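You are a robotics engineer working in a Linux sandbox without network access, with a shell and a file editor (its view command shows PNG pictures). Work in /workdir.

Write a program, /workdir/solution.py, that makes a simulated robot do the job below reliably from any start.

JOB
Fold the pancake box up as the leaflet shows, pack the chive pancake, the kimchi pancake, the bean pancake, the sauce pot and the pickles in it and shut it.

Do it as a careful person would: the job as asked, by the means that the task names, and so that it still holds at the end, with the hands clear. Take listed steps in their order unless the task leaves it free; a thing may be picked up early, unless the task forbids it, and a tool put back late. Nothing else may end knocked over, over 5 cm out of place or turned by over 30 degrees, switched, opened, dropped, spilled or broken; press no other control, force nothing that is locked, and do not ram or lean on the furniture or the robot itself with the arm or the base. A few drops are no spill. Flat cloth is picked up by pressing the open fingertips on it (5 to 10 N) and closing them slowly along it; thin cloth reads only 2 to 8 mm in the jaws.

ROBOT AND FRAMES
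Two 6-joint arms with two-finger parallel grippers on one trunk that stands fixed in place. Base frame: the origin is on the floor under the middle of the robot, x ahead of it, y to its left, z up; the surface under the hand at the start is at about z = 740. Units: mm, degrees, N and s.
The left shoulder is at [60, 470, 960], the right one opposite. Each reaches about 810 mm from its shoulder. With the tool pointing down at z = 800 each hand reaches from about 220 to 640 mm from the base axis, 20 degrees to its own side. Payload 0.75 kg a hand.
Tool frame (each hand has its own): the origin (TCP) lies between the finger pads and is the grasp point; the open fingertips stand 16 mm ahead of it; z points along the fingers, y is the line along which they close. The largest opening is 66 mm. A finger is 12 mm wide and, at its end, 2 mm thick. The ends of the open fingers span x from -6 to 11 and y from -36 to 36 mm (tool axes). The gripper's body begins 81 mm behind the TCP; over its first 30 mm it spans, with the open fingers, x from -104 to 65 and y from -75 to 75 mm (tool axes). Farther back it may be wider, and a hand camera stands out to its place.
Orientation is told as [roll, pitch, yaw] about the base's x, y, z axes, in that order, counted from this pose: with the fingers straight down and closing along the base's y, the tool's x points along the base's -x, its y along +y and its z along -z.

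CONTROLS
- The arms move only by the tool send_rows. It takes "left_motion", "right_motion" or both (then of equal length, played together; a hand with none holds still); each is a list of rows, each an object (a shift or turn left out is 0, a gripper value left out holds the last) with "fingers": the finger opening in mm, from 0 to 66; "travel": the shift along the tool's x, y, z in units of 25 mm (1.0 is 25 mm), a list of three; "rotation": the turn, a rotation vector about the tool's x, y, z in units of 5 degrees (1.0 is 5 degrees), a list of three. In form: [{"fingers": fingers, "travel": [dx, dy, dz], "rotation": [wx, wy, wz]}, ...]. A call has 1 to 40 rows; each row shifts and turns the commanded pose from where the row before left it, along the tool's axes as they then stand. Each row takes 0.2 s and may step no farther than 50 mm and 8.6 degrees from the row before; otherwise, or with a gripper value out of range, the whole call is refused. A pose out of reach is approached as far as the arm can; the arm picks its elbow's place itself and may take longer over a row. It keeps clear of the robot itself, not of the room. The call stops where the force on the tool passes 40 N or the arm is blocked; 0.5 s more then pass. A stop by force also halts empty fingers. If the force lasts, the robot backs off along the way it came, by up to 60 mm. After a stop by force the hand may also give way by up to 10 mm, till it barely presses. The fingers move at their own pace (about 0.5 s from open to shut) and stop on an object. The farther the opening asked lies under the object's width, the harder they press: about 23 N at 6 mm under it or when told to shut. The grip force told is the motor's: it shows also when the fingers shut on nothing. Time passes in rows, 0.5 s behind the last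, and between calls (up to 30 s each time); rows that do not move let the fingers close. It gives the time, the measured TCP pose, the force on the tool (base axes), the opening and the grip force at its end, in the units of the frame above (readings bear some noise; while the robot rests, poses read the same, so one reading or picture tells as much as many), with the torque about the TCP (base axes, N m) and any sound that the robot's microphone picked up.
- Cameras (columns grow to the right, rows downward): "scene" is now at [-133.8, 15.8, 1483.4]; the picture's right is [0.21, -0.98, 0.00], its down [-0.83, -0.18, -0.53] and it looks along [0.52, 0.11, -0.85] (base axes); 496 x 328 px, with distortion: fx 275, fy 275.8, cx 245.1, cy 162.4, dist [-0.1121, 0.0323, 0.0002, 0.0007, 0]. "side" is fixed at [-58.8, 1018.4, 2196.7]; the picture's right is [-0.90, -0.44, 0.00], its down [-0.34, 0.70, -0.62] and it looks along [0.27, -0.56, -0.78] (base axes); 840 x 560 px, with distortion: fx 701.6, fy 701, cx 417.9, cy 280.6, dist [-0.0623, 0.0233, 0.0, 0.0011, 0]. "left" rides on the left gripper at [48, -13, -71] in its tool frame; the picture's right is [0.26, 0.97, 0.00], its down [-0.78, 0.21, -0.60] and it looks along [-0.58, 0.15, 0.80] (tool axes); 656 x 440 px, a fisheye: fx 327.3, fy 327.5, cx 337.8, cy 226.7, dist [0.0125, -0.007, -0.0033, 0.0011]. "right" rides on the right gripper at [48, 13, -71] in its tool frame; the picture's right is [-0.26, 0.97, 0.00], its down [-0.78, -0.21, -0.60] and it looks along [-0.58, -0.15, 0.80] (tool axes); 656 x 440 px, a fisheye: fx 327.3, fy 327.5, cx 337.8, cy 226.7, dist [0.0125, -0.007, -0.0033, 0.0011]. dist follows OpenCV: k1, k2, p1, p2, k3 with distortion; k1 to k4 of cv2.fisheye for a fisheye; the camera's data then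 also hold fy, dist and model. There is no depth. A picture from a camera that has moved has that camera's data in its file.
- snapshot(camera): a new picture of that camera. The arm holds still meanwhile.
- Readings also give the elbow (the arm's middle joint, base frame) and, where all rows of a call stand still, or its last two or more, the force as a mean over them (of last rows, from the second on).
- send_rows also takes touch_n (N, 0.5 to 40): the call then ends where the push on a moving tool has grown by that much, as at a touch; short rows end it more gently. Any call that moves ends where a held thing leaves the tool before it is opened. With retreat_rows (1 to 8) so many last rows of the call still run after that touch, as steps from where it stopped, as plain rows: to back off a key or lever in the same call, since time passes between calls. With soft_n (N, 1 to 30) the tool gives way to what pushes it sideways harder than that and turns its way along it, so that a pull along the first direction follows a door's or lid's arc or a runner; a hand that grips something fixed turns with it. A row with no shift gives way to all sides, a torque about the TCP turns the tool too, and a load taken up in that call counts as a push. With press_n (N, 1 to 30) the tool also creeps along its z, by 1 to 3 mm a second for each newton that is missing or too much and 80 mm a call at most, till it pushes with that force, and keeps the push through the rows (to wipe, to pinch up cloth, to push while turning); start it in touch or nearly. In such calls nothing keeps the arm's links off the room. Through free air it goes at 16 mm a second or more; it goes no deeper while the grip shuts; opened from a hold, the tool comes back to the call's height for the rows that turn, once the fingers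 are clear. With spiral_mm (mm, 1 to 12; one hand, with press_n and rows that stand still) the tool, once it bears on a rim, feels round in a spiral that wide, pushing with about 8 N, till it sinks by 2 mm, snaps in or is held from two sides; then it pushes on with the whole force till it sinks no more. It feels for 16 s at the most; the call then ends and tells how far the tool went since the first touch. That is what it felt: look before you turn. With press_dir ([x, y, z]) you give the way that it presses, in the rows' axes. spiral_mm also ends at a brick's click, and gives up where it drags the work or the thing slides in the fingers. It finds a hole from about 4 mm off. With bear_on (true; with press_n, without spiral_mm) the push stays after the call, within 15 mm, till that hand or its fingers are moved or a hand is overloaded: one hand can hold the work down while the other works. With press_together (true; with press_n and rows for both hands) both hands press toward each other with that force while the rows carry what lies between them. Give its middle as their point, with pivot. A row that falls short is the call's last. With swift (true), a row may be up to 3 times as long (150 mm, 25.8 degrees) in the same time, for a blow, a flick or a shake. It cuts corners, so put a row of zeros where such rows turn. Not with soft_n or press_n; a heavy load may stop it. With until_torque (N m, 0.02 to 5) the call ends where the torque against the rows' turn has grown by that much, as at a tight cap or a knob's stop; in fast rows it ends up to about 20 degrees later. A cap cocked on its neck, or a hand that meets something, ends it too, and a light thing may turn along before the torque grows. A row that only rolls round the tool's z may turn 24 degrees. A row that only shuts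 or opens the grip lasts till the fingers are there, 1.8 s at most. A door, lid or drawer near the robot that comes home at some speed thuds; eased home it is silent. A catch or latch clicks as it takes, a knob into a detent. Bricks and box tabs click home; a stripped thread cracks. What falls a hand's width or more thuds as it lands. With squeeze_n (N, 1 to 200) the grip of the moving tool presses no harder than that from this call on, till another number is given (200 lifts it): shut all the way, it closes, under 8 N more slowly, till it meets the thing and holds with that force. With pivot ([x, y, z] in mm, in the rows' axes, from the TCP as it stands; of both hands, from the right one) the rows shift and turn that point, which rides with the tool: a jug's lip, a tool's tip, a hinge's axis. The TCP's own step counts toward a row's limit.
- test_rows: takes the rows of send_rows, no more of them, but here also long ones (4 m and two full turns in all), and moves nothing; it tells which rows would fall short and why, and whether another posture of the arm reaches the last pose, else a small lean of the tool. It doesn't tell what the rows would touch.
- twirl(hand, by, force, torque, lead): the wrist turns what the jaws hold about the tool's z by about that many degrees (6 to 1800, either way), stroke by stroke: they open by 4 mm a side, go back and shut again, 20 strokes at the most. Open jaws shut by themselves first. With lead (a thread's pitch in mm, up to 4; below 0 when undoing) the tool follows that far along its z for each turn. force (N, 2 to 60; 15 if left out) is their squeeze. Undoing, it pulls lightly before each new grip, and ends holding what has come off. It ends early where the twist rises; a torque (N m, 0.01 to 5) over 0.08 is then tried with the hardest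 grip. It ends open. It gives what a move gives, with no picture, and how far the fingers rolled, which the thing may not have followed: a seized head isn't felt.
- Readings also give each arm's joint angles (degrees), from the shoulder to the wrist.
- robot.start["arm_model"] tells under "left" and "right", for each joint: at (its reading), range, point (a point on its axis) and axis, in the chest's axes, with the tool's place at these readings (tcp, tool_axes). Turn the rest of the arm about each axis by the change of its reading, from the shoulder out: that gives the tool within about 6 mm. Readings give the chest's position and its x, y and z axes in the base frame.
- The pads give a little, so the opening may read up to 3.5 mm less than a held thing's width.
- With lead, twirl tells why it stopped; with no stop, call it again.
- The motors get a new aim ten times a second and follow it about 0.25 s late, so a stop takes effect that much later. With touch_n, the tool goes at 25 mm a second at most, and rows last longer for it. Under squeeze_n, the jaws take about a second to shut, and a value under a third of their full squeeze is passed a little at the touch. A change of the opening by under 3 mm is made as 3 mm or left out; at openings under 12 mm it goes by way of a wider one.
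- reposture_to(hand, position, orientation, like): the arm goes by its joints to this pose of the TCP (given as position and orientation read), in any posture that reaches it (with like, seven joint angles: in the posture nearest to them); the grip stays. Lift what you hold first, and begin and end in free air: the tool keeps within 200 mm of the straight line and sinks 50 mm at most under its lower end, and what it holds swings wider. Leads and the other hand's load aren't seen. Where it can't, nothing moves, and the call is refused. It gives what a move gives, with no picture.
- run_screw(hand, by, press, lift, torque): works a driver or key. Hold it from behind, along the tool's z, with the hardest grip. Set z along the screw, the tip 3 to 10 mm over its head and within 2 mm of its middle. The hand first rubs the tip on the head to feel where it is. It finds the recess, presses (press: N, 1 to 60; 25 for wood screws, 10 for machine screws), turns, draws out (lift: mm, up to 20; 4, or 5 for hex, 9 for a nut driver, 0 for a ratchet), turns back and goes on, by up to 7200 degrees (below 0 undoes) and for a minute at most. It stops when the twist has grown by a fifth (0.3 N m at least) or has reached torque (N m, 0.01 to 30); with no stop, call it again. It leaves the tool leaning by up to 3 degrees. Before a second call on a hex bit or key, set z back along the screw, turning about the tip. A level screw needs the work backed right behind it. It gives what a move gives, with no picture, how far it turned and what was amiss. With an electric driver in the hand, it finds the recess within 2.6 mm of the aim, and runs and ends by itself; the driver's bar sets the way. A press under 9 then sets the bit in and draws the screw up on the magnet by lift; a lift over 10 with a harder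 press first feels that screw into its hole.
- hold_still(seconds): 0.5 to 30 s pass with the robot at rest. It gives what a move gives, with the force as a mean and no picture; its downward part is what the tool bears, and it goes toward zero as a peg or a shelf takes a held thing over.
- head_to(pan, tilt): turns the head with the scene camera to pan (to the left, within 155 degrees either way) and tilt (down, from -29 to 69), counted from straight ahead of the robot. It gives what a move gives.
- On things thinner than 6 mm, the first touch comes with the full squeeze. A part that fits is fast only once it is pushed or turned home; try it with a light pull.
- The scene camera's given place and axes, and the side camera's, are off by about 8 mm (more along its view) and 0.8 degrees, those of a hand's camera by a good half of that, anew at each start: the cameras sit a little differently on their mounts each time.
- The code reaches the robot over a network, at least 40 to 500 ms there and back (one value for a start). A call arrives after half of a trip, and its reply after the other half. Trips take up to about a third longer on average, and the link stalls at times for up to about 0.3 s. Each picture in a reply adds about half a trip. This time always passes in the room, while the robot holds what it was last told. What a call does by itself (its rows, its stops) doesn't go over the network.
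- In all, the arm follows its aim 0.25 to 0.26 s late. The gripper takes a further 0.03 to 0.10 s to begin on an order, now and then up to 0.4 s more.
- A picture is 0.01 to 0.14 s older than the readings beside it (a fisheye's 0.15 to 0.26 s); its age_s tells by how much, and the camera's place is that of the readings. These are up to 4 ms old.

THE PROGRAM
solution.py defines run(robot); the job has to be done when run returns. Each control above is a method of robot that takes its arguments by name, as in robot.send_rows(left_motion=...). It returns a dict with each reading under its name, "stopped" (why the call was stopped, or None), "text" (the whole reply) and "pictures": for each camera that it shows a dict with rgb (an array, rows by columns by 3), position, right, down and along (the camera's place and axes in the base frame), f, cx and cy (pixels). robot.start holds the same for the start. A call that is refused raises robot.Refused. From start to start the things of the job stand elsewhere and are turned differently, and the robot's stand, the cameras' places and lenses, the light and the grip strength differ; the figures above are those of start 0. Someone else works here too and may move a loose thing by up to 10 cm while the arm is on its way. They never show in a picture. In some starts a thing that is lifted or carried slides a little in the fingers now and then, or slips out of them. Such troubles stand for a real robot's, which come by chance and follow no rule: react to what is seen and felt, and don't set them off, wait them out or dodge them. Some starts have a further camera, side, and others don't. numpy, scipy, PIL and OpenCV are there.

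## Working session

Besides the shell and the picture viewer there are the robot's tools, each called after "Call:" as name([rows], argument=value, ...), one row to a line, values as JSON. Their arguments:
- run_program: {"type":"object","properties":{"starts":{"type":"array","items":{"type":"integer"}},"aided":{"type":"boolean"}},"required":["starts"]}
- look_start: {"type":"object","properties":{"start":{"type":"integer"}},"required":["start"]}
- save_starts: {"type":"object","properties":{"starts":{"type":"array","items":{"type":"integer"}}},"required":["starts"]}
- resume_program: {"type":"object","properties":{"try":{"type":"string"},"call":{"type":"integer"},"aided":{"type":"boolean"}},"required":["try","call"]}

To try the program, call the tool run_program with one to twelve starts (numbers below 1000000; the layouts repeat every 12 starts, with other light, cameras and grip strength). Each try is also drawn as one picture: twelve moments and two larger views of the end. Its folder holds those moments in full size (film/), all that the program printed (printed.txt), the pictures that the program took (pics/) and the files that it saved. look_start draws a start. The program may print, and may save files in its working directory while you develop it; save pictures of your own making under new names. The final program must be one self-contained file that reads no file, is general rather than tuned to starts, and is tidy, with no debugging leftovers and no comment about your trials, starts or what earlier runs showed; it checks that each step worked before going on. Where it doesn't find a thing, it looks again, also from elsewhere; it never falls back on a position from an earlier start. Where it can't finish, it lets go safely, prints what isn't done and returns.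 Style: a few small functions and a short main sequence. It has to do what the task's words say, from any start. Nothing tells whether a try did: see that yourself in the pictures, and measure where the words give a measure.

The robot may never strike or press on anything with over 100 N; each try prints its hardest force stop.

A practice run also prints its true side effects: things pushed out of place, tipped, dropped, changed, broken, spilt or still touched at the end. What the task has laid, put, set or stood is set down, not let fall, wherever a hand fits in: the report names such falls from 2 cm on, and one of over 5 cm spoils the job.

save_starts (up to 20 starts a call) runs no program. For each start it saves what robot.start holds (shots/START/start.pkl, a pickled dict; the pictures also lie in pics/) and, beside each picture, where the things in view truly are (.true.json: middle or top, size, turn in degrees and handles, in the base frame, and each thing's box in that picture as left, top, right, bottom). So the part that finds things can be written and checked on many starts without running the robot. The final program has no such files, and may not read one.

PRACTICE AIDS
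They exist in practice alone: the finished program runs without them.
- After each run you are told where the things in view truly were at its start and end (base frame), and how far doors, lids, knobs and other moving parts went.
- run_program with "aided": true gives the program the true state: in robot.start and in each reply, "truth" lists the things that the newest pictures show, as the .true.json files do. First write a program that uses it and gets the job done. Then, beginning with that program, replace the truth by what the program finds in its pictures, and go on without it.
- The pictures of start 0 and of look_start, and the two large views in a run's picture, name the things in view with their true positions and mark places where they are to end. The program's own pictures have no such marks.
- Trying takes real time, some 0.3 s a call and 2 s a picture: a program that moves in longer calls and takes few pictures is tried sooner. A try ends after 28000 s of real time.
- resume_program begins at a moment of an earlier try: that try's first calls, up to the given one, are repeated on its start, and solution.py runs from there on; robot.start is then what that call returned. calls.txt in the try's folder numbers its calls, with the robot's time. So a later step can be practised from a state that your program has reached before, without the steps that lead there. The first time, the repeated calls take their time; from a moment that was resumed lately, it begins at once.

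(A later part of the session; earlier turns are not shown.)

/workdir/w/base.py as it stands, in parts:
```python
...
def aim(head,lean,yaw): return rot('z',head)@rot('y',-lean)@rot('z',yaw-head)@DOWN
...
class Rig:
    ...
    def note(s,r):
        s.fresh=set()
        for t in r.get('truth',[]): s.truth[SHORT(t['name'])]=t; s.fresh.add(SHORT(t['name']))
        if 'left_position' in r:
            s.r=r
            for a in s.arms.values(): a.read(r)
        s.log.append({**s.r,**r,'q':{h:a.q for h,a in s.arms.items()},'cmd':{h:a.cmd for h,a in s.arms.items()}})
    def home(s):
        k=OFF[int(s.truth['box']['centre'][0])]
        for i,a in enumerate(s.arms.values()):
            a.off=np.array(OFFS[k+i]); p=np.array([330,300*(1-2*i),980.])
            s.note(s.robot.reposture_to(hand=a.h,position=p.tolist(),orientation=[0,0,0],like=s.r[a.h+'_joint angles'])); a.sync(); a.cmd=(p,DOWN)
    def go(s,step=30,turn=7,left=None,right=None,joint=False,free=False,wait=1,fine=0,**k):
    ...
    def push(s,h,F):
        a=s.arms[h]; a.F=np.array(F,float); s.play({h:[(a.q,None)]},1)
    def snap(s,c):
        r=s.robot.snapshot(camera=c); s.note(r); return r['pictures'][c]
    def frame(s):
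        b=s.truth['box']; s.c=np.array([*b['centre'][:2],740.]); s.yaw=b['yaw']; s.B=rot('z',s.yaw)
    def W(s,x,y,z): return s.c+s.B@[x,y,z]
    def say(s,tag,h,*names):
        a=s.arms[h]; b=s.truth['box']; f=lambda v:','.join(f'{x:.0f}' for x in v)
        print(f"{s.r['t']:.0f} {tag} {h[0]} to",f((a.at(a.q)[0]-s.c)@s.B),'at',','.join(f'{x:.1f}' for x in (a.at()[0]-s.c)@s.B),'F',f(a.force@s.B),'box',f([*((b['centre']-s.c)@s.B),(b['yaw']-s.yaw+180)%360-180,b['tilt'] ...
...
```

```bash
cd /workdir/w; cat > e6.py <<'E'
def main(g):
    g.frame(); g.home(); W=g.W; Y=g.yaw; g.c+=[3.3,-.6,0]; B=g.B
    RL=aim(-60,28,-60); N=('lidflap',)
    def fing(y,z,L,o=66):
        R=aim(Y-90,L,Y-180); return (W(0,y,z)+R[:,1]*o/2*np.sign(R[:,1]@B@[0,-1,0]),R,o)
    g.go(left=[(W(0,190,60),RL,66)],right=[fing(380,60,10)],joint=True,free=True)
    g.go(left=[(W(0,190,15),RL)],step=10,free=True); g.go(left=[(W(0,190,5),RL)],step=5); g.push('left',[0,0,-15]); g.say('hold','left')
    L=12
    g.go(right=[fing(374,30,L),fing(374,8,L)],step=10,free=True)
    g.go(right=[fing(374,0,L)],step=2); g.say(f'L{L} down','right')
    g.R.F=B@[0,-9,-1]; g.go(right=[fing(368,0,L)],step=2); g.say('slid','right',*N)
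    for th in (10,20,30,45):
        c,s=np.cos(np.radians(th)),np.sin(np.radians(th)); g.R.F=B@[0,-7*c,-7*s]
        g.go(right=[fing(328+40*c+1.5*s,1.5+40*s-1.5*c,L)],step=2); g.say(f' th{th}','right',*N)
    g.snap('right'); g.R.F[:]=0
    g.go(right=[fing(385,30,L)],step=5,wait=3); g.say('  rel','right',*N)
    for th in (60,90,120,150,175):
        g.go(right=[fing(385,60,20,0),fing(385,4,40,0)],step=15)
        arc=[fing(328+r*np.cos(np.radians(a))+2*np.sin(np.radians(a)),1.5+r*np.sin(np.radians(a))-2*np.cos(np.radians(a)),40,0) for a in np.linspace(10,th,12) for r in [30]]
        g.go(right=arc,step=6); g.say(f' th{th}','right',*N)
        g.go(right=[fing(385,60,40,0)],step=8,wait=3); g.say('  rel','right',*N)
    g.snap('right')
    g.note(g.robot.hold_still(seconds=20)); g.say('wait','right',*N)
E
cat base.py e6.py > ../solution.py
```

```text
(no output)
```

Call:
run_program(starts=[0], aided=true)

```text
start 0: the program ran to its end; ended at 110 s after 32 calls; force stops 0; side effects: jeon box lid is still touched; picture: runs/010_start0/film.png
truly, at the start (base frame, mm): pancake box middle [394.0, 90.0, 741.0], turned 166.0 degrees; chive pancake middle [299.0, 345.0, 748.0], turned -34.0 degrees; pancake box inside top [394.0, 88.0, 743.0], turned 166.0 degrees; kimchi pancake middle [505.0, 437.0, 748.0], turned 110.0 degrees; bean pancake middle [571.0, 309.0, 748.0], turned 143.0 degrees; sauce pot middle [379.0, -353.0, 752.0], turned -25.0 degrees; pickles middle [524.0, -291.0, 752.0], turned -49.0 degrees; pancake box lid middle [337.0, -140.0, 741.0], turned to 0.0 degrees (shut 90.0, open 0.0); pancake box back wall middle [365.0, -28.0, 741.0], turned to -0.0 degrees (shut 90.0, open 0.0); pancake box right lid wing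 middle [224.0, -115.0, 741.0], turned to 0.0 degrees (shut 90.0, open 0.0); pancake box right back ear middle [243.0, 3.0, 741.0], turned to 0.0 degrees (shut 90.0, open 0.0); pancake box left lid wing middle [448.0, -171.0, 741.0], turned to 0.0 degrees (shut 90.0, open 0.0); pancake box left back ear middle [487.0, -58.0, 741.0], turned to 0.0 degrees (shut 90.0, open 0.0); pancake box inner wall middle [437.0, 259.0, 741.0], turned to 0.0 degrees (shut 90.0, open 0.0); pancake box lid flap middle [310.0, -247.0, 741.0], turned to 0.0 degrees (shut 90.0, open 0.0); pancake box wall top middle [430.0, 233.0, 741.0], turned to -0.0 degrees (shut 90.0, open 0.0)
truly, at the end (base frame, mm): pancake box middle [395.0, 88.0, 742.0], turned 166.0 degrees; chive pancake middle [299.0, 345.0, 748.0], turned -34.0 degrees; pancake box inside top [394.0, 87.0, 743.0], turned 166.0 degrees; kimchi pancake middle [505.0, 437.0, 748.0], turned 110.0 degrees; bean pancake middle [571.0, 309.0, 748.0], turned 143.0 degrees; sauce pot middle [379.0, -353.0, 752.0], turned -25.0 degrees; pickles middle [524.0, -291.0, 752.0], turned -49.0 degrees; pancake box lid middle [338.0, -141.0, 741.0], turned to 0.0 degrees (shut 90.0, open 0.0); pancake box back wall middle [366.0, -29.0, 741.0], turned to -0.0 degrees (shut 90.0, open 0.0); pancake box lid flap middle [311.0, -249.0, 742.0], turned to 0.6 degrees (shut 90.0, open 0.0); pancake box left lid wing middle [450.0, -172.0, 742.0], turned to 0.1 degrees (shut 90.0, open 0.0); pancake box right lid wing middle [225.0, -117.0, 742.0], turned to 0.1 degrees (shut 90.0, open 0.0); pancake box left back ear middle [488.0, -59.0, 742.0], turned to -0.0 degrees (shut 90.0, open 0.0); pancake box right back ear middle [244.0, 2.0, 741.0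], turned to -0.0 degrees (shut 90.0, open 0.0); pancake box left side middle [517.0, 58.0, 742.0], turned to -0.0 degrees (shut 90.0, open 0.0); pancake box right side middle [273.0, 118.0, 741.0], turned to 0.0 degrees (shut 90.0, open 0.0)
truly, parts that move: pancake box lid turns from 90 (shut) to 0 (open) degrees: 0 at the start, 0 to 0 on the way, 0 at the end; pancake box back wall turns from 90 (shut) to 0 (open) degrees: -0 at the start, -0 to -0 on the way, -0 at the end; pancake box right lid wing turns from 90 (shut) to 0 (open) degrees: 0 at the start, 0 to 0.1 on the way, 0.1 at the end; pancake box right back ear turns from 90 (shut) to 0 (open) degrees: 0 at the start, 0 to 0 on the way, -0 at the end; pancake box left lid wing turns from 90 (shut) to 0 (open) degrees: 0 at the start, 0 to 0.1 on the way, 0.1 at the end; pancake box left back ear turns from 90 (shut) to 0 (open) degrees: 0 at the start, 0 to 0 on the way, -0 at the end; pancake box inner wall turns from 90 (shut) to 0 (open) degrees: 0 at the start, 0 to 0 on the way, 0 at the end; pancake box lid flap turns from 90 (shut) to 0 (open) degrees: 0 at the start, 0 to 2.2 on the way, 0.6 at the end
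15 hold l to 0,190,5 at 0.6,190.9,6.6 F 3,-4,20 box 2,2,2,0,0
20 L12 down r to 0,342,7 at 1.2,342.4,7.7 F 0,-0,6 box 2,2,2,0,0
21 slid r to 0,336,7 at -1.2,336.0,8.3 F 6,17,9 box 2,2,2,0,0 lidflap=-0
23  th10 r to -0,335,14 at -0.5,335.9,9.6 F -0,6,-7 box 2,2,2,0,0 lidflap=2
25  th20 r to -0,334,21 at 2.5,326.8,19.3 F 1,0,-6 box 2,2,2,0,0 lidflap=1
27  th30 r to 0,331,27 at 2.4,326.4,24.9 F -1,0,-5 box 2,2,2,0,0 lidflap=1
29  th45 r to 0,325,36 at 3.1,322.1,32.3 F 0,-0,-5 box 2,2,2,0,0 lidflap=1
32   rel r to 0,353,37 at 1.5,354.9,33.0 F -3,-5,-4 box 2,2,2,0,0 lidflap=1
39  th60 r to 0,345,26 at 0.9,345.2,24.7 F -0,1,-4 box 2,2,2,0,0 lidflap=1
42   rel r to -0,385,60 at 2.9,385.7,58.2 F -3,-3,-5 box 2,2,2,0,0 lidflap=1
49  th90 r to 0,330,32 at 0.5,330.2,29.7 F -0,1,-3 box 2,2,2,0,0 lidflap=1
52   rel r to -0,385,60 at 2.4,385.4,58.1 F -3,-3,-5 box 2,2,2,0,0 lidflap=1
59  th120 r to -0,315,28 at -0.6,313.6,29.4 F 2,3,4 box 2,2,2,0,0 lidflap=1
62   rel r to -0,385,60 at 2.1,385.4,57.8 F -3,-2,-5 box 2,2,2,0,0 lidflap=1
71  th150 r to 0,303,18 at -0.1,302.4,19.2 F 2,3,4 box 2,2,2,0,0 lidflap=1
75   rel r to -0,385,60 at 2.8,384.9,57.6 F -3,-3,-5 box 2,2,2,0,0 lidflap=1
84  th175 r to 0,298,6 at -0.3,296.1,7.4 F 2,2,4 box 2,2,2,0,0 lidflap=1
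88   rel r to -0,385,60 at 3.0,384.5,57.3 F -3,-2,-6 box 2,2,2,0,0 lidflap=1
110 wait r to -0,385,60 at 3.0,384.5,57.3 F -3,-2,-5 box 2,2,2,0,0 lidflap=1
```

```bash
cd /workdir; ls w; cat w/base.py
```

```text
Q.pkl
a.png
all.png
b.png
base.py
cal.pkl
cam.py
e1.py
e2.py
e3.py
e4.py
e5.py
e6.py
fing.py
fit0.py
fit1.py
fit2.py
fit3.py
fit4.py
he.npy
left_mount.npy
lib0.py
prof.py
right_mount.npy
v.py
import numpy as np, cv2, pickle
from scipy.spatial.transform import Rotation as Rot
np.set_printoptions(precision=1,suppress=True,linewidth=190)
DOWN=np.diag([-1.,1,-1])
SH={'left':np.array([60,470,960.]),'right':np.array([60,-470,960.])}
TIP=np.array([4.1,0,16.4])
def rpy(o): return Rot.from_euler('xyz',o,degrees=True).as_matrix()@DOWN
def torpy(R): return Rot.from_matrix(R@DOWN).as_euler('xyz',degrees=True)
def rot(ax,a):
    c,s=np.cos(np.radians(a)),np.sin(np.radians(a))
    return np.array({'x':[[1,0,0],[0,c,-s],[0,s,c]],'y':[[c,0,s],[0,1,0],[-s,0,c]],'z':[[c,-s,0],[s,c,0],[0,0,1]]}[ax])
def pose(r,h): return np.array(r[h+'_position'],float),rpy(r[h+'_orientation'])
def aim(head,lean,yaw): return rot('z',head)@rot('y',-lean)@rot('z',yaw-head)@DOWN
def ik(h,p,R):
    w=p-199.7*R[:,2]-SH[h]; d=np.linalg.norm(w); a=np.degrees(np.arctan2(w[1],w[0]))
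    dd=min(d,605.5); el=np.degrees(np.arccos(w[2]/d))
    up=el-np.degrees(np.arccos((305.9**2+dd*dd-300**2)/(2*305.9*dd)))
    fo=el+np.degrees(np.arccos((300**2+dd*dd-305.9**2)/(2*300*dd)))
    M=(rot('z',a)@rot('y',fo)).T@R
    q4,q5,q6=np.degrees([np.arctan2(M[1,2],M[0,2]),np.arccos(np.clip(M[2,2],-1,1)),np.arctan2(M[2,1],-M[2,0])])
    return d,np.array([a,up-11.3,fo-up+11.3,q4,q5,q6])
def fk(h,q):
    A=rot('z',q[0]); U=A@rot('y',q[1]+11.3); F=A@rot('y',q[1]+q[2]); R=F@rot('z',q[3])@rot('y',q[4])@rot('z',q[5])
    return SH[h]+305.9*U[:,2]+300*F[:,2]+199.7*R[:,2],R
def near(q,q0):
    f=np.r_[q[:3],q[3]-np.copysign(180,q[3]),-q[4],q[5]-np.copysign(180,q[5])]
    return min((q,f),key=lambda v:abs(v-q0).sum())
def grav(q):
    u,f=np.sin(np.radians([q[1]+11.3,q[1]+q[2]])); F=rot('y',q[1]+q[2]); G=F@rot('z',q[3]); z=(G@rot('y',q[4]))[:,2]
    m=.71*np.array([-z[1],z[0],0]); e=3.75*f+m[1]
    return np.array([0,e+6.45*u,e,m@F[:,2],m@G[:,1],0])
GIVE=np.array([.6,.216,.25,1.5,.6,2])
def tipat(h,q):
    p,R=fk(h,q); return p+R@TIP
def jac(h,q): return np.array([tipat(h,q+d)-tipat(h,q) for d in np.eye(6)*.01]).T*100
SHORT=lambda n:n.replace('pancake box','').strip().replace('right ','R').replace('left ','L').replace(' ','') or 'box'
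OFF={394:0,439:2,477:4}
OFFS=[[0.48, -0.19, 0.18, -0.84, 1.03, 1.8], [-0.83, -0.21, 0.03, 2.61, 1.14, -2.19], [1.5, -0.31, 0.42, -3.61, -0.39, 1.38], [-0.83, -0.45, 0.01, 2.7, -0.47, -0.24], [0.1, 0.27, -0.56, -0.19, 0.15, -2.71], [0.86, -0.03, -0.12, -1.98, -0.46, -0.89]]
class Arm:
    def __init__(s,h,r):
        s.h=h; s.off=np.zeros(6); s.read(r); s.sync(); s.s=np.zeros(6); s.trim=np.zeros(6)
        s.x=np.array([[.1,.5,.45,.2,.15,.2],[0,0,0,0,0,0],[0,-.09,-.1,-1,-.5,0]]).T.copy()
        s.P=np.array([np.diag(v) for v in np.array([[.1,.3,.3,.1,.1,.1],[0,.04,.04,0,0,0],[0,.04,.04,.4,.3,0]]).T**2])
    def read(s,r):
        s.pose=pose(r,s.h); s.qr=np.array(r[s.h+'_joint angles'])[[0,1,3,4,5,6]]*([1]*6 if s.h=='right' else [-1,1,1,-1,1,-1]); s.force=np.array(r[s.h+'_force']); s.opening=r[s.h+'_opening']
    def sync(s): s.cmd=s.pose; s.q=s.qr+s.off; s.s=np.zeros(6); s.trim=np.zeros(6); s.F=np.zeros(3)
    def at(s,q=None):
        p,R=fk(s.h,s.qr+s.off if q is None else q); return p+R@TIP,R
    def solve(s,t,R,q0=None):
        d,q=ik(s.h,t-R@TIP,R); q=near(q,s.q if q0 is None else q0)
        if d>602 or q[4]>124 or abs(q[5])>173 or q[1]>69: print('  REACH',s.h,t,round(d),q)
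        return q
    def path(s,way,step,turn,joint):
        out=[]; q0=s.q
        for w in way:
            t0,R0=s.at(q0); t1,R1=np.array(w[0],float),w[1]; f=w[2] if len(w)>2 else None
            v=Rot.from_matrix(R0.T@R1).as_rotvec(degrees=True)
            if joint:
                q1=ik(s.h,t1-R1@TIP,R1)[1]; q1=near(q1,np.zeros(6)) if abs(q1[3])>100 else q1
                n=int(max(1,np.linalg.norm(t1-t0)/step*1.3,abs(q1-q0).sum()/turn/1.0))+1
                out+=[(q0+(q1-q0)*i/n,f) for i in range(1,n+1)]; q0=q1; continue
            n=max(1,int(np.ceil(max(np.linalg.norm(t1-t0)/step,np.linalg.norm(v)/turn)-1e-6)))
            for i in range(1,n+1):
                q0=s.solve(t0+(t1-t0)*i/n,R0@Rot.from_rotvec(v*i/n,degrees=True).as_matrix(),q0); out.append((q0,f))
        return out
    def feat(s):
        t=grav(s.q); return np.c_[s.s,s.s*abs(t),t]
    def row(s,q,f):
        s.s=np.clip(s.s+(q-s.q)/.15,-1,1); s.q=q
        load=GIVE*(s.F@jac(s.h,q))*.0573 if s.F.any() else 0
        p,R=fk(s.h,q-s.off+(s.feat()*s.x).sum(1)+s.trim+load); p0,R0=s.cmd; s.cmd=(p,R)
        row={'travel':(R0.T@(p-p0)/25).tolist(),'rotation':(Rot.from_matrix(R0.T@R).as_rotvec(degrees=True)/5).tolist()}
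        if f is not None: row['fingers']=float(f)
        return row
    def learn(s):
        y=near(ik(s.h,*s.cmd)[1],s.qr)-s.qr
        for j,a in enumerate(s.feat()):
            if abs(a[0])>.99:
                k=s.P[j]@a/(a@s.P[j]@a+.15**2); s.x[j]+=k*np.clip(y[j]-a@s.x[j],-.6,.6); s.P[j]-=np.outer(k,a@s.P[j])
class Rig:
    def __init__(s,robot):
        s.robot=robot; s.r=robot.start; s.log=[s.r]; s.truth={}; s.arms={h:Arm(h,s.r) for h in SH}; s.note(s.r); s.L,s.R=s.arms.values()
    def note(s,r):
        s.fresh=set()
        for t in r.get('truth',[]): s.truth[SHORT(t['name'])]=t; s.fresh.add(SHORT(t['name']))
        if 'left_position' in r:
            s.r=r
            for a in s.arms.values(): a.read(r)
        s.log.append({**s.r,**r,'q':{h:a.q for h,a in s.arms.items()},'cmd':{h:a.cmd for h,a in s.arms.items()}})
    def home(s):
        k=OFF[int(s.truth['box']['centre'][0])]
        for i,a in enumerate(s.arms.values()):
            a.off=np.array(OFFS[k+i]); p=np.array([330,300*(1-2*i),980.])
            s.note(s.robot.reposture_to(hand=a.h,position=p.tolist(),orientation=[0,0,0],like=s.r[a.h+'_joint angles'])); a.sync(); a.cmd=(p,DOWN)
    def go(s,step=30,turn=7,left=None,right=None,joint=False,free=False,wait=1,fine=0,**k):
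        ps={h:s.arms[h].path(w,step,turn,joint) for h,w in(('left',left),('right',right)) if w}
        s.play(ps,wait,**k)
        if free:
            for h in ps: s.arms[h].learn()
        for i in range(fine):
            todo={}
            for h in ps:
                a=s.arms[h]
                if np.linalg.norm(a.at()[0]-a.at(a.q)[0])>1.2:
                    goal=a.q; e=goal-a.qr-a.off; a.trim+=np.where(e*a.s>0,e,0)*(abs(a.s)>.99); a.q=a.qr+a.off; todo[h]=[(goal,None)]
            if todo: s.play(todo,1)
        return s.r
    def play(s,ps,wait,**k):
        rows={h:[s.arms[h].row(*v) for v in p] for h,p in ps.items()}
        n=max(map(len,rows.values()))+wait
        for h in rows: rows[h]+=[{}]*(n-len(rows[h]))
        for i in range(0,n,40):
            s.note(s.robot.send_rows(**{h+'_motion':v[i:i+40] for h,v in rows.items()},**k))
            if s.r['stopped']: print('  STOP',s.r['stopped'][:100])
            if s.r['stopped']:
                for h in rows: s.arms[h].sync()
                break
    def push(s,h,F):
        a=s.arms[h]; a.F=np.array(F,float); s.play({h:[(a.q,None)]},1)
    def snap(s,c):
        r=s.robot.snapshot(camera=c); s.note(r); return r['pictures'][c]
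    def frame(s):
        b=s.truth['box']; s.c=np.array([*b['centre'][:2],740.]); s.yaw=b['yaw']; s.B=rot('z',s.yaw)
    def W(s,x,y,z): return s.c+s.B@[x,y,z]
    def say(s,tag,h,*names):
        a=s.arms[h]; b=s.truth['box']; f=lambda v:','.join(f'{x:.0f}' for x in v)
        print(f"{s.r['t']:.0f} {tag} {h[0]} to",f((a.at(a.q)[0]-s.c)@s.B),'at',','.join(f'{x:.1f}' for x in (a.at()[0]-s.c)@s.B),'F',f(a.force@s.B),'box',f([*((b['centre']-s.c)@s.B),(b['yaw']-s.yaw+180)%360-180,b['tilt']]),*[f"{n}={s.truth[n]['now']:.0f}" for n in names if n in s.fresh])
    def save(s): pickle.dump(s.log,open('log.pkl','wb'))
def run(robot):
    g=Rig(robot)
    try: main(g)
    finally: g.save()
```

```bash
cd /workdir/w; for f in e2.py e5.py e6.py v.py cam.py; do echo "#### $f"; cat $f; done; ls ../runs; ls ../start0/pics
```

```text
#### e2.py
def main(g):
    g.frame(); rng=np.random.default_rng(int(g.c[0]))
    park={'left':(np.array([330,470,980.]),aim(0,0,0),66),'right':(np.array([330,-470,980.]),aim(0,0,0),66)}
    g.robot.head_to(pan=0,tilt=52)
    g.go(left=[park['left']],right=[park['right']]); g.snap('scene')
    for h,sg in(('left',1),('right',-1)):
        n=0; last=np.array([0,0,0.]); lt=park[h][0]
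        while n<20:
            t=np.array([rng.uniform(280,560),sg*rng.uniform(-100,300),rng.uniform(800,980)])
            v=np.array([*rng.uniform(-35,35,2),-sg*45+rng.uniform(-130,130)])
            f=lambda v:aim(np.degrees(np.arctan2(v[1],v[0])),np.hypot(*v[:2]),v[2])
            R=f(v); way=[(lt+(t-lt)*s,f(last+(v-last)*s)) for s in np.linspace(0,1,7)[1:]]
            qs=[ik(h,a-b@TIP,b) for a,b in way]
            if any(d>590 or not 20<q[4]<120 or abs(q[5])>165 or q[1]>66 for d,q in qs): continue
            if max((a+b@[-104,0,-130])[0] for a,b in way)>650: continue
            cam=t+R@[48,0,-87]; d=R@[-.35,0,.93]; hit=(cam+d*(740-cam[2])/d[2]-g.c)@g.B
            if d[2]>-.6 or abs(hit[0])>90 or not -150<hit[1]<320: continue
            g.go(**{h:way},step=45); g.snap(h); n+=1; last=v; lt=t
        g.go(**{h:[(lt+(park[h][0]-lt)*s,f(last*(1-s))) for s in np.linspace(0,1,7)[1:]]})
#### e5.py
def main(g):
    g.frame(); g.home(); W=g.W; Y=g.yaw; g.c+=[3.3,-.6,0]
    g.go(left=[([420,110,905],aim(-80,72,-80),66)],right=[([400,-80,830],aim(0,0,0),66)],joint=True,free=True)
    for yaw,f in((0,66),(90,66),(90,0),(180,0),(-90,0)):
        g.go(right=[([400,-80,830],aim(0,0,45),f),([400,-80,830],aim(0,0,yaw),f)],free=True); g.snap('left')
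    RR=aim(45,10,45); N=('Rside','Rfrontear','Rbackear')
    def hand(L,o,x=88,z=3.5):
        R=aim(Y+180,L,Y-270); return (W(x,-40,z)-R[:,1]*o/2*np.sign(R[:,1]@g.B@[-1,0,0]),R)
    g.go(left=[(*hand(2.6,66,z=60),66)],joint=True,free=True); g.go(right=[(W(0,190,60),RR,66)],joint=True,free=True)
    g.go(right=[(W(0,190,15),RR)],left=[hand(2.6,66,z=15)],step=10,free=True,fine=1); g.say('hold','right'); g.say('up','left')
    g.go(right=[(W(0,190,3),RR)],left=[hand(2.6,66)],step=5); g.say('hold','right'); g.say('down','left')
    g.push('right',[0,0,-10]); g.say('hold','right'); g.push('left',[0,0,-4]); g.say('press','left')
    g.snap('left')
    g.go(left=[(*hand(2.6,62),0)],squeeze_n=8,wait=5); g.say(f'sq {g.L.opening}','left',*N)
    for th in (10,20,30,40,50):
        e=np.array([101.5-88+48.2*np.cos(np.radians(th)),-3+48.2*np.sin(np.radians(th))])
        g.go(left=[hand(-np.degrees(np.arctan2(e[1],e[0])),np.linalg.norm(e))],turn=3); g.say(f'{th} {g.L.opening}','left',*N)
        if th in(20,50): g.snap('left')
    t,R=g.L.at(g.L.q)
    g.L.F[:]=0; g.go(left=[(t,R,66)],wait=3); g.say('open','left',*N)
    g.go(left=[hand(0,66,z=70)],wait=3); g.say('away','left',*N); g.snap('left')
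    g.note(g.robot.hold_still(seconds=10)); g.say('wait','left',*N)
#### e6.py
def main(g):
    g.frame(); g.home(); W=g.W; Y=g.yaw; g.c+=[3.3,-.6,0]; B=g.B
    RL=aim(-60,28,-60); N=('lidflap',)
    def fing(y,z,L,o=66):
        R=aim(Y-90,L,Y-180); return (W(0,y,z)+R[:,1]*o/2*np.sign(R[:,1]@B@[0,-1,0]),R,o)
    g.go(left=[(W(0,190,60),RL,66)],right=[fing(380,60,10)],joint=True,free=True)
    g.go(left=[(W(0,190,15),RL)],step=10,free=True); g.go(left=[(W(0,190,5),RL)],step=5); g.push('left',[0,0,-15]); g.say('hold','left')
    L=12
    g.go(right=[fing(374,30,L),fing(374,8,L)],step=10,free=True)
    g.go(right=[fing(374,0,L)],step=2); g.say(f'L{L} down','right')
    g.R.F=B@[0,-9,-1]; g.go(right=[fing(368,0,L)],step=2); g.say('slid','right',*N)
    for th in (10,20,30,45):
        c,s=np.cos(np.radians(th)),np.sin(np.radians(th)); g.R.F=B@[0,-7*c,-7*s]
        g.go(right=[fing(328+40*c+1.5*s,1.5+40*s-1.5*c,L)],step=2); g.say(f' th{th}','right',*N)
    g.snap('right'); g.R.F[:]=0
    g.go(right=[fing(385,30,L)],step=5,wait=3); g.say('  rel','right',*N)
    for th in (60,90,120,150,175):
        g.go(right=[fing(385,60,20,0),fing(385,4,40,0)],step=15)
        arc=[fing(328+r*np.cos(np.radians(a))+2*np.sin(np.radians(a)),1.5+r*np.sin(np.radians(a))-2*np.cos(np.radians(a)),40,0) for a in np.linspace(10,th,12) for r in [30]]
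        g.go(right=arc,step=6); g.say(f' th{th}','right',*N)
        g.go(right=[fing(385,60,40,0)],step=8,wait=3); g.say('  rel','right',*N)
    g.snap('right')
    g.note(g.robot.hold_still(seconds=20)); g.say('wait','right',*N)
#### v.py
import sys,glob
from cam import *
# v.py run idx,idx,... [cols] [scale]
d=sorted(glob.glob('/workdir/runs/'+(sys.argv[1] if sys.argv[1]!='-' else '')+'*'))[-1]
fs=[f for f in sorted(glob.glob(d+'/pics/*.png'),key=lambda f:int(f.split('/')[-1].split('_')[0])) if '/000_' not in f]
sel=eval('np.r_['+sys.argv[2]+']') if len(sys.argv)>2 and sys.argv[2]!='all' else range(len(fs))
print(len(fs),[fs[i].split('/')[-1] for i in sel])
def im(f):
    a=load(f)['rgb']
    if 'side' in f: return cv2.resize(a[140:420,210:630],(656,440),interpolation=cv2.INTER_CUBIC)
    if 'scene' in f: return cv2.resize(a[80:244,125:371],(656,440),interpolation=cv2.INTER_CUBIC)
    return a[::-1,::-1]
sheet([im(fs[i]) for i in sel],int(sys.argv[3]) if len(sys.argv)>3 else 3,scale=float(sys.argv[4]) if len(sys.argv)>4 else .75)
#### cam.py
import numpy as np, cv2, pickle, json
from PIL import Image
np.set_printoptions(precision=1,suppress=True,linewidth=170)
def K(p): return np.array([[p['f'],0,p['cx']],[0,p.get('fy',p['f']),p['cy']],[0,0,1.]])
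def axes(p): return np.array([p['right'],p['down'],p['along']],float).T
def rays(p,uv):
    uv=np.array(uv,float).reshape(-1,1,2); d=np.array(p['dist'],float)
    n=(cv2.fisheye.undistortPoints(uv,K(p),d) if p['model']=='fisheye' else cv2.undistortPoints(uv,K(p),d)).reshape(-1,2)
    r=np.c_[n,np.ones(len(n))]@axes(p).T
    return r/np.linalg.norm(r,axis=1)[:,None]
def onz(p,uv,z=740):
    r=rays(p,uv); o=np.array(p['position'],float)
    return o+r*((z-o[2])/r[:,2])[:,None]
def proj(p,X):
    c=(np.array(X,float).reshape(-1,3)-np.array(p['position']))@axes(p); d=np.array(p['dist'],float)
    if p['model']=='fisheye':
        r=np.hypot(c[:,0],c[:,1])+1e-9; t=np.arctan2(r,c[:,2]); td=t*(1+d[0]*t**2+d[1]*t**4+d[2]*t**6+d[3]*t**8)
        x,y=c[:,0]/r*td,c[:,1]/r*td
    else:
        a,b=c[:,0]/c[:,2],c[:,1]/c[:,2]; r2=a*a+b*b; k=1+d[0]*r2+d[1]*r2**2+d[4]*r2**3
        x=a*k+2*d[2]*a*b+d[3]*(r2+2*a*a); y=b*k+d[2]*(r2+2*b*b)+2*d[3]*a*b
    return np.c_[x*p['f']+p['cx'],y*p['fy']+p['cy']]
def start(i): return pickle.load(open(f'/workdir/shots/{i}/start.pkl','rb'))
def load(f):
    p=json.load(open(f[:-4]+'.json')); p['rgb']=np.array(Image.open(f).convert('RGB')); return p
def tri(obs):
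    A=np.zeros((3,3));b=np.zeros(3)
    for p,uv in obs:
        r=rays(p,uv)[0]; M=np.eye(3)-np.outer(r,r); A+=M; b+=M@np.array(p['position'])
    return np.linalg.solve(A,b)
def sheet(ims,cols,f='/workdir/w/a.png',scale=1):
    h=max(i.shape[0] for i in ims); w=max(i.shape[1] for i in ims); rows=-(-len(ims)//cols)
    a=np.zeros((rows*h,cols*w,3),np.uint8)
    for k,i in enumerate(ims): a[k//cols*h:k//cols*h+i.shape[0],k%cols*w:k%cols*w+i.shape[1]]=i
    if scale!=1: a=cv2.resize(a,None,fx=scale,fy=scale,interpolation=cv2.INTER_AREA if scale<1 else cv2.INTER_CUBIC)
    Image.fromarray(a).save(f)
002_start0
003_start0
004_start0
005_start0
005_start6
005_start7
006_start6
007_start6
008_start0
009_start0
010_start0
000_left.json
000_left.png
000_right.json
000_right.png
000_scene.json
000_scene.png
000_side.json
000_side.png
```

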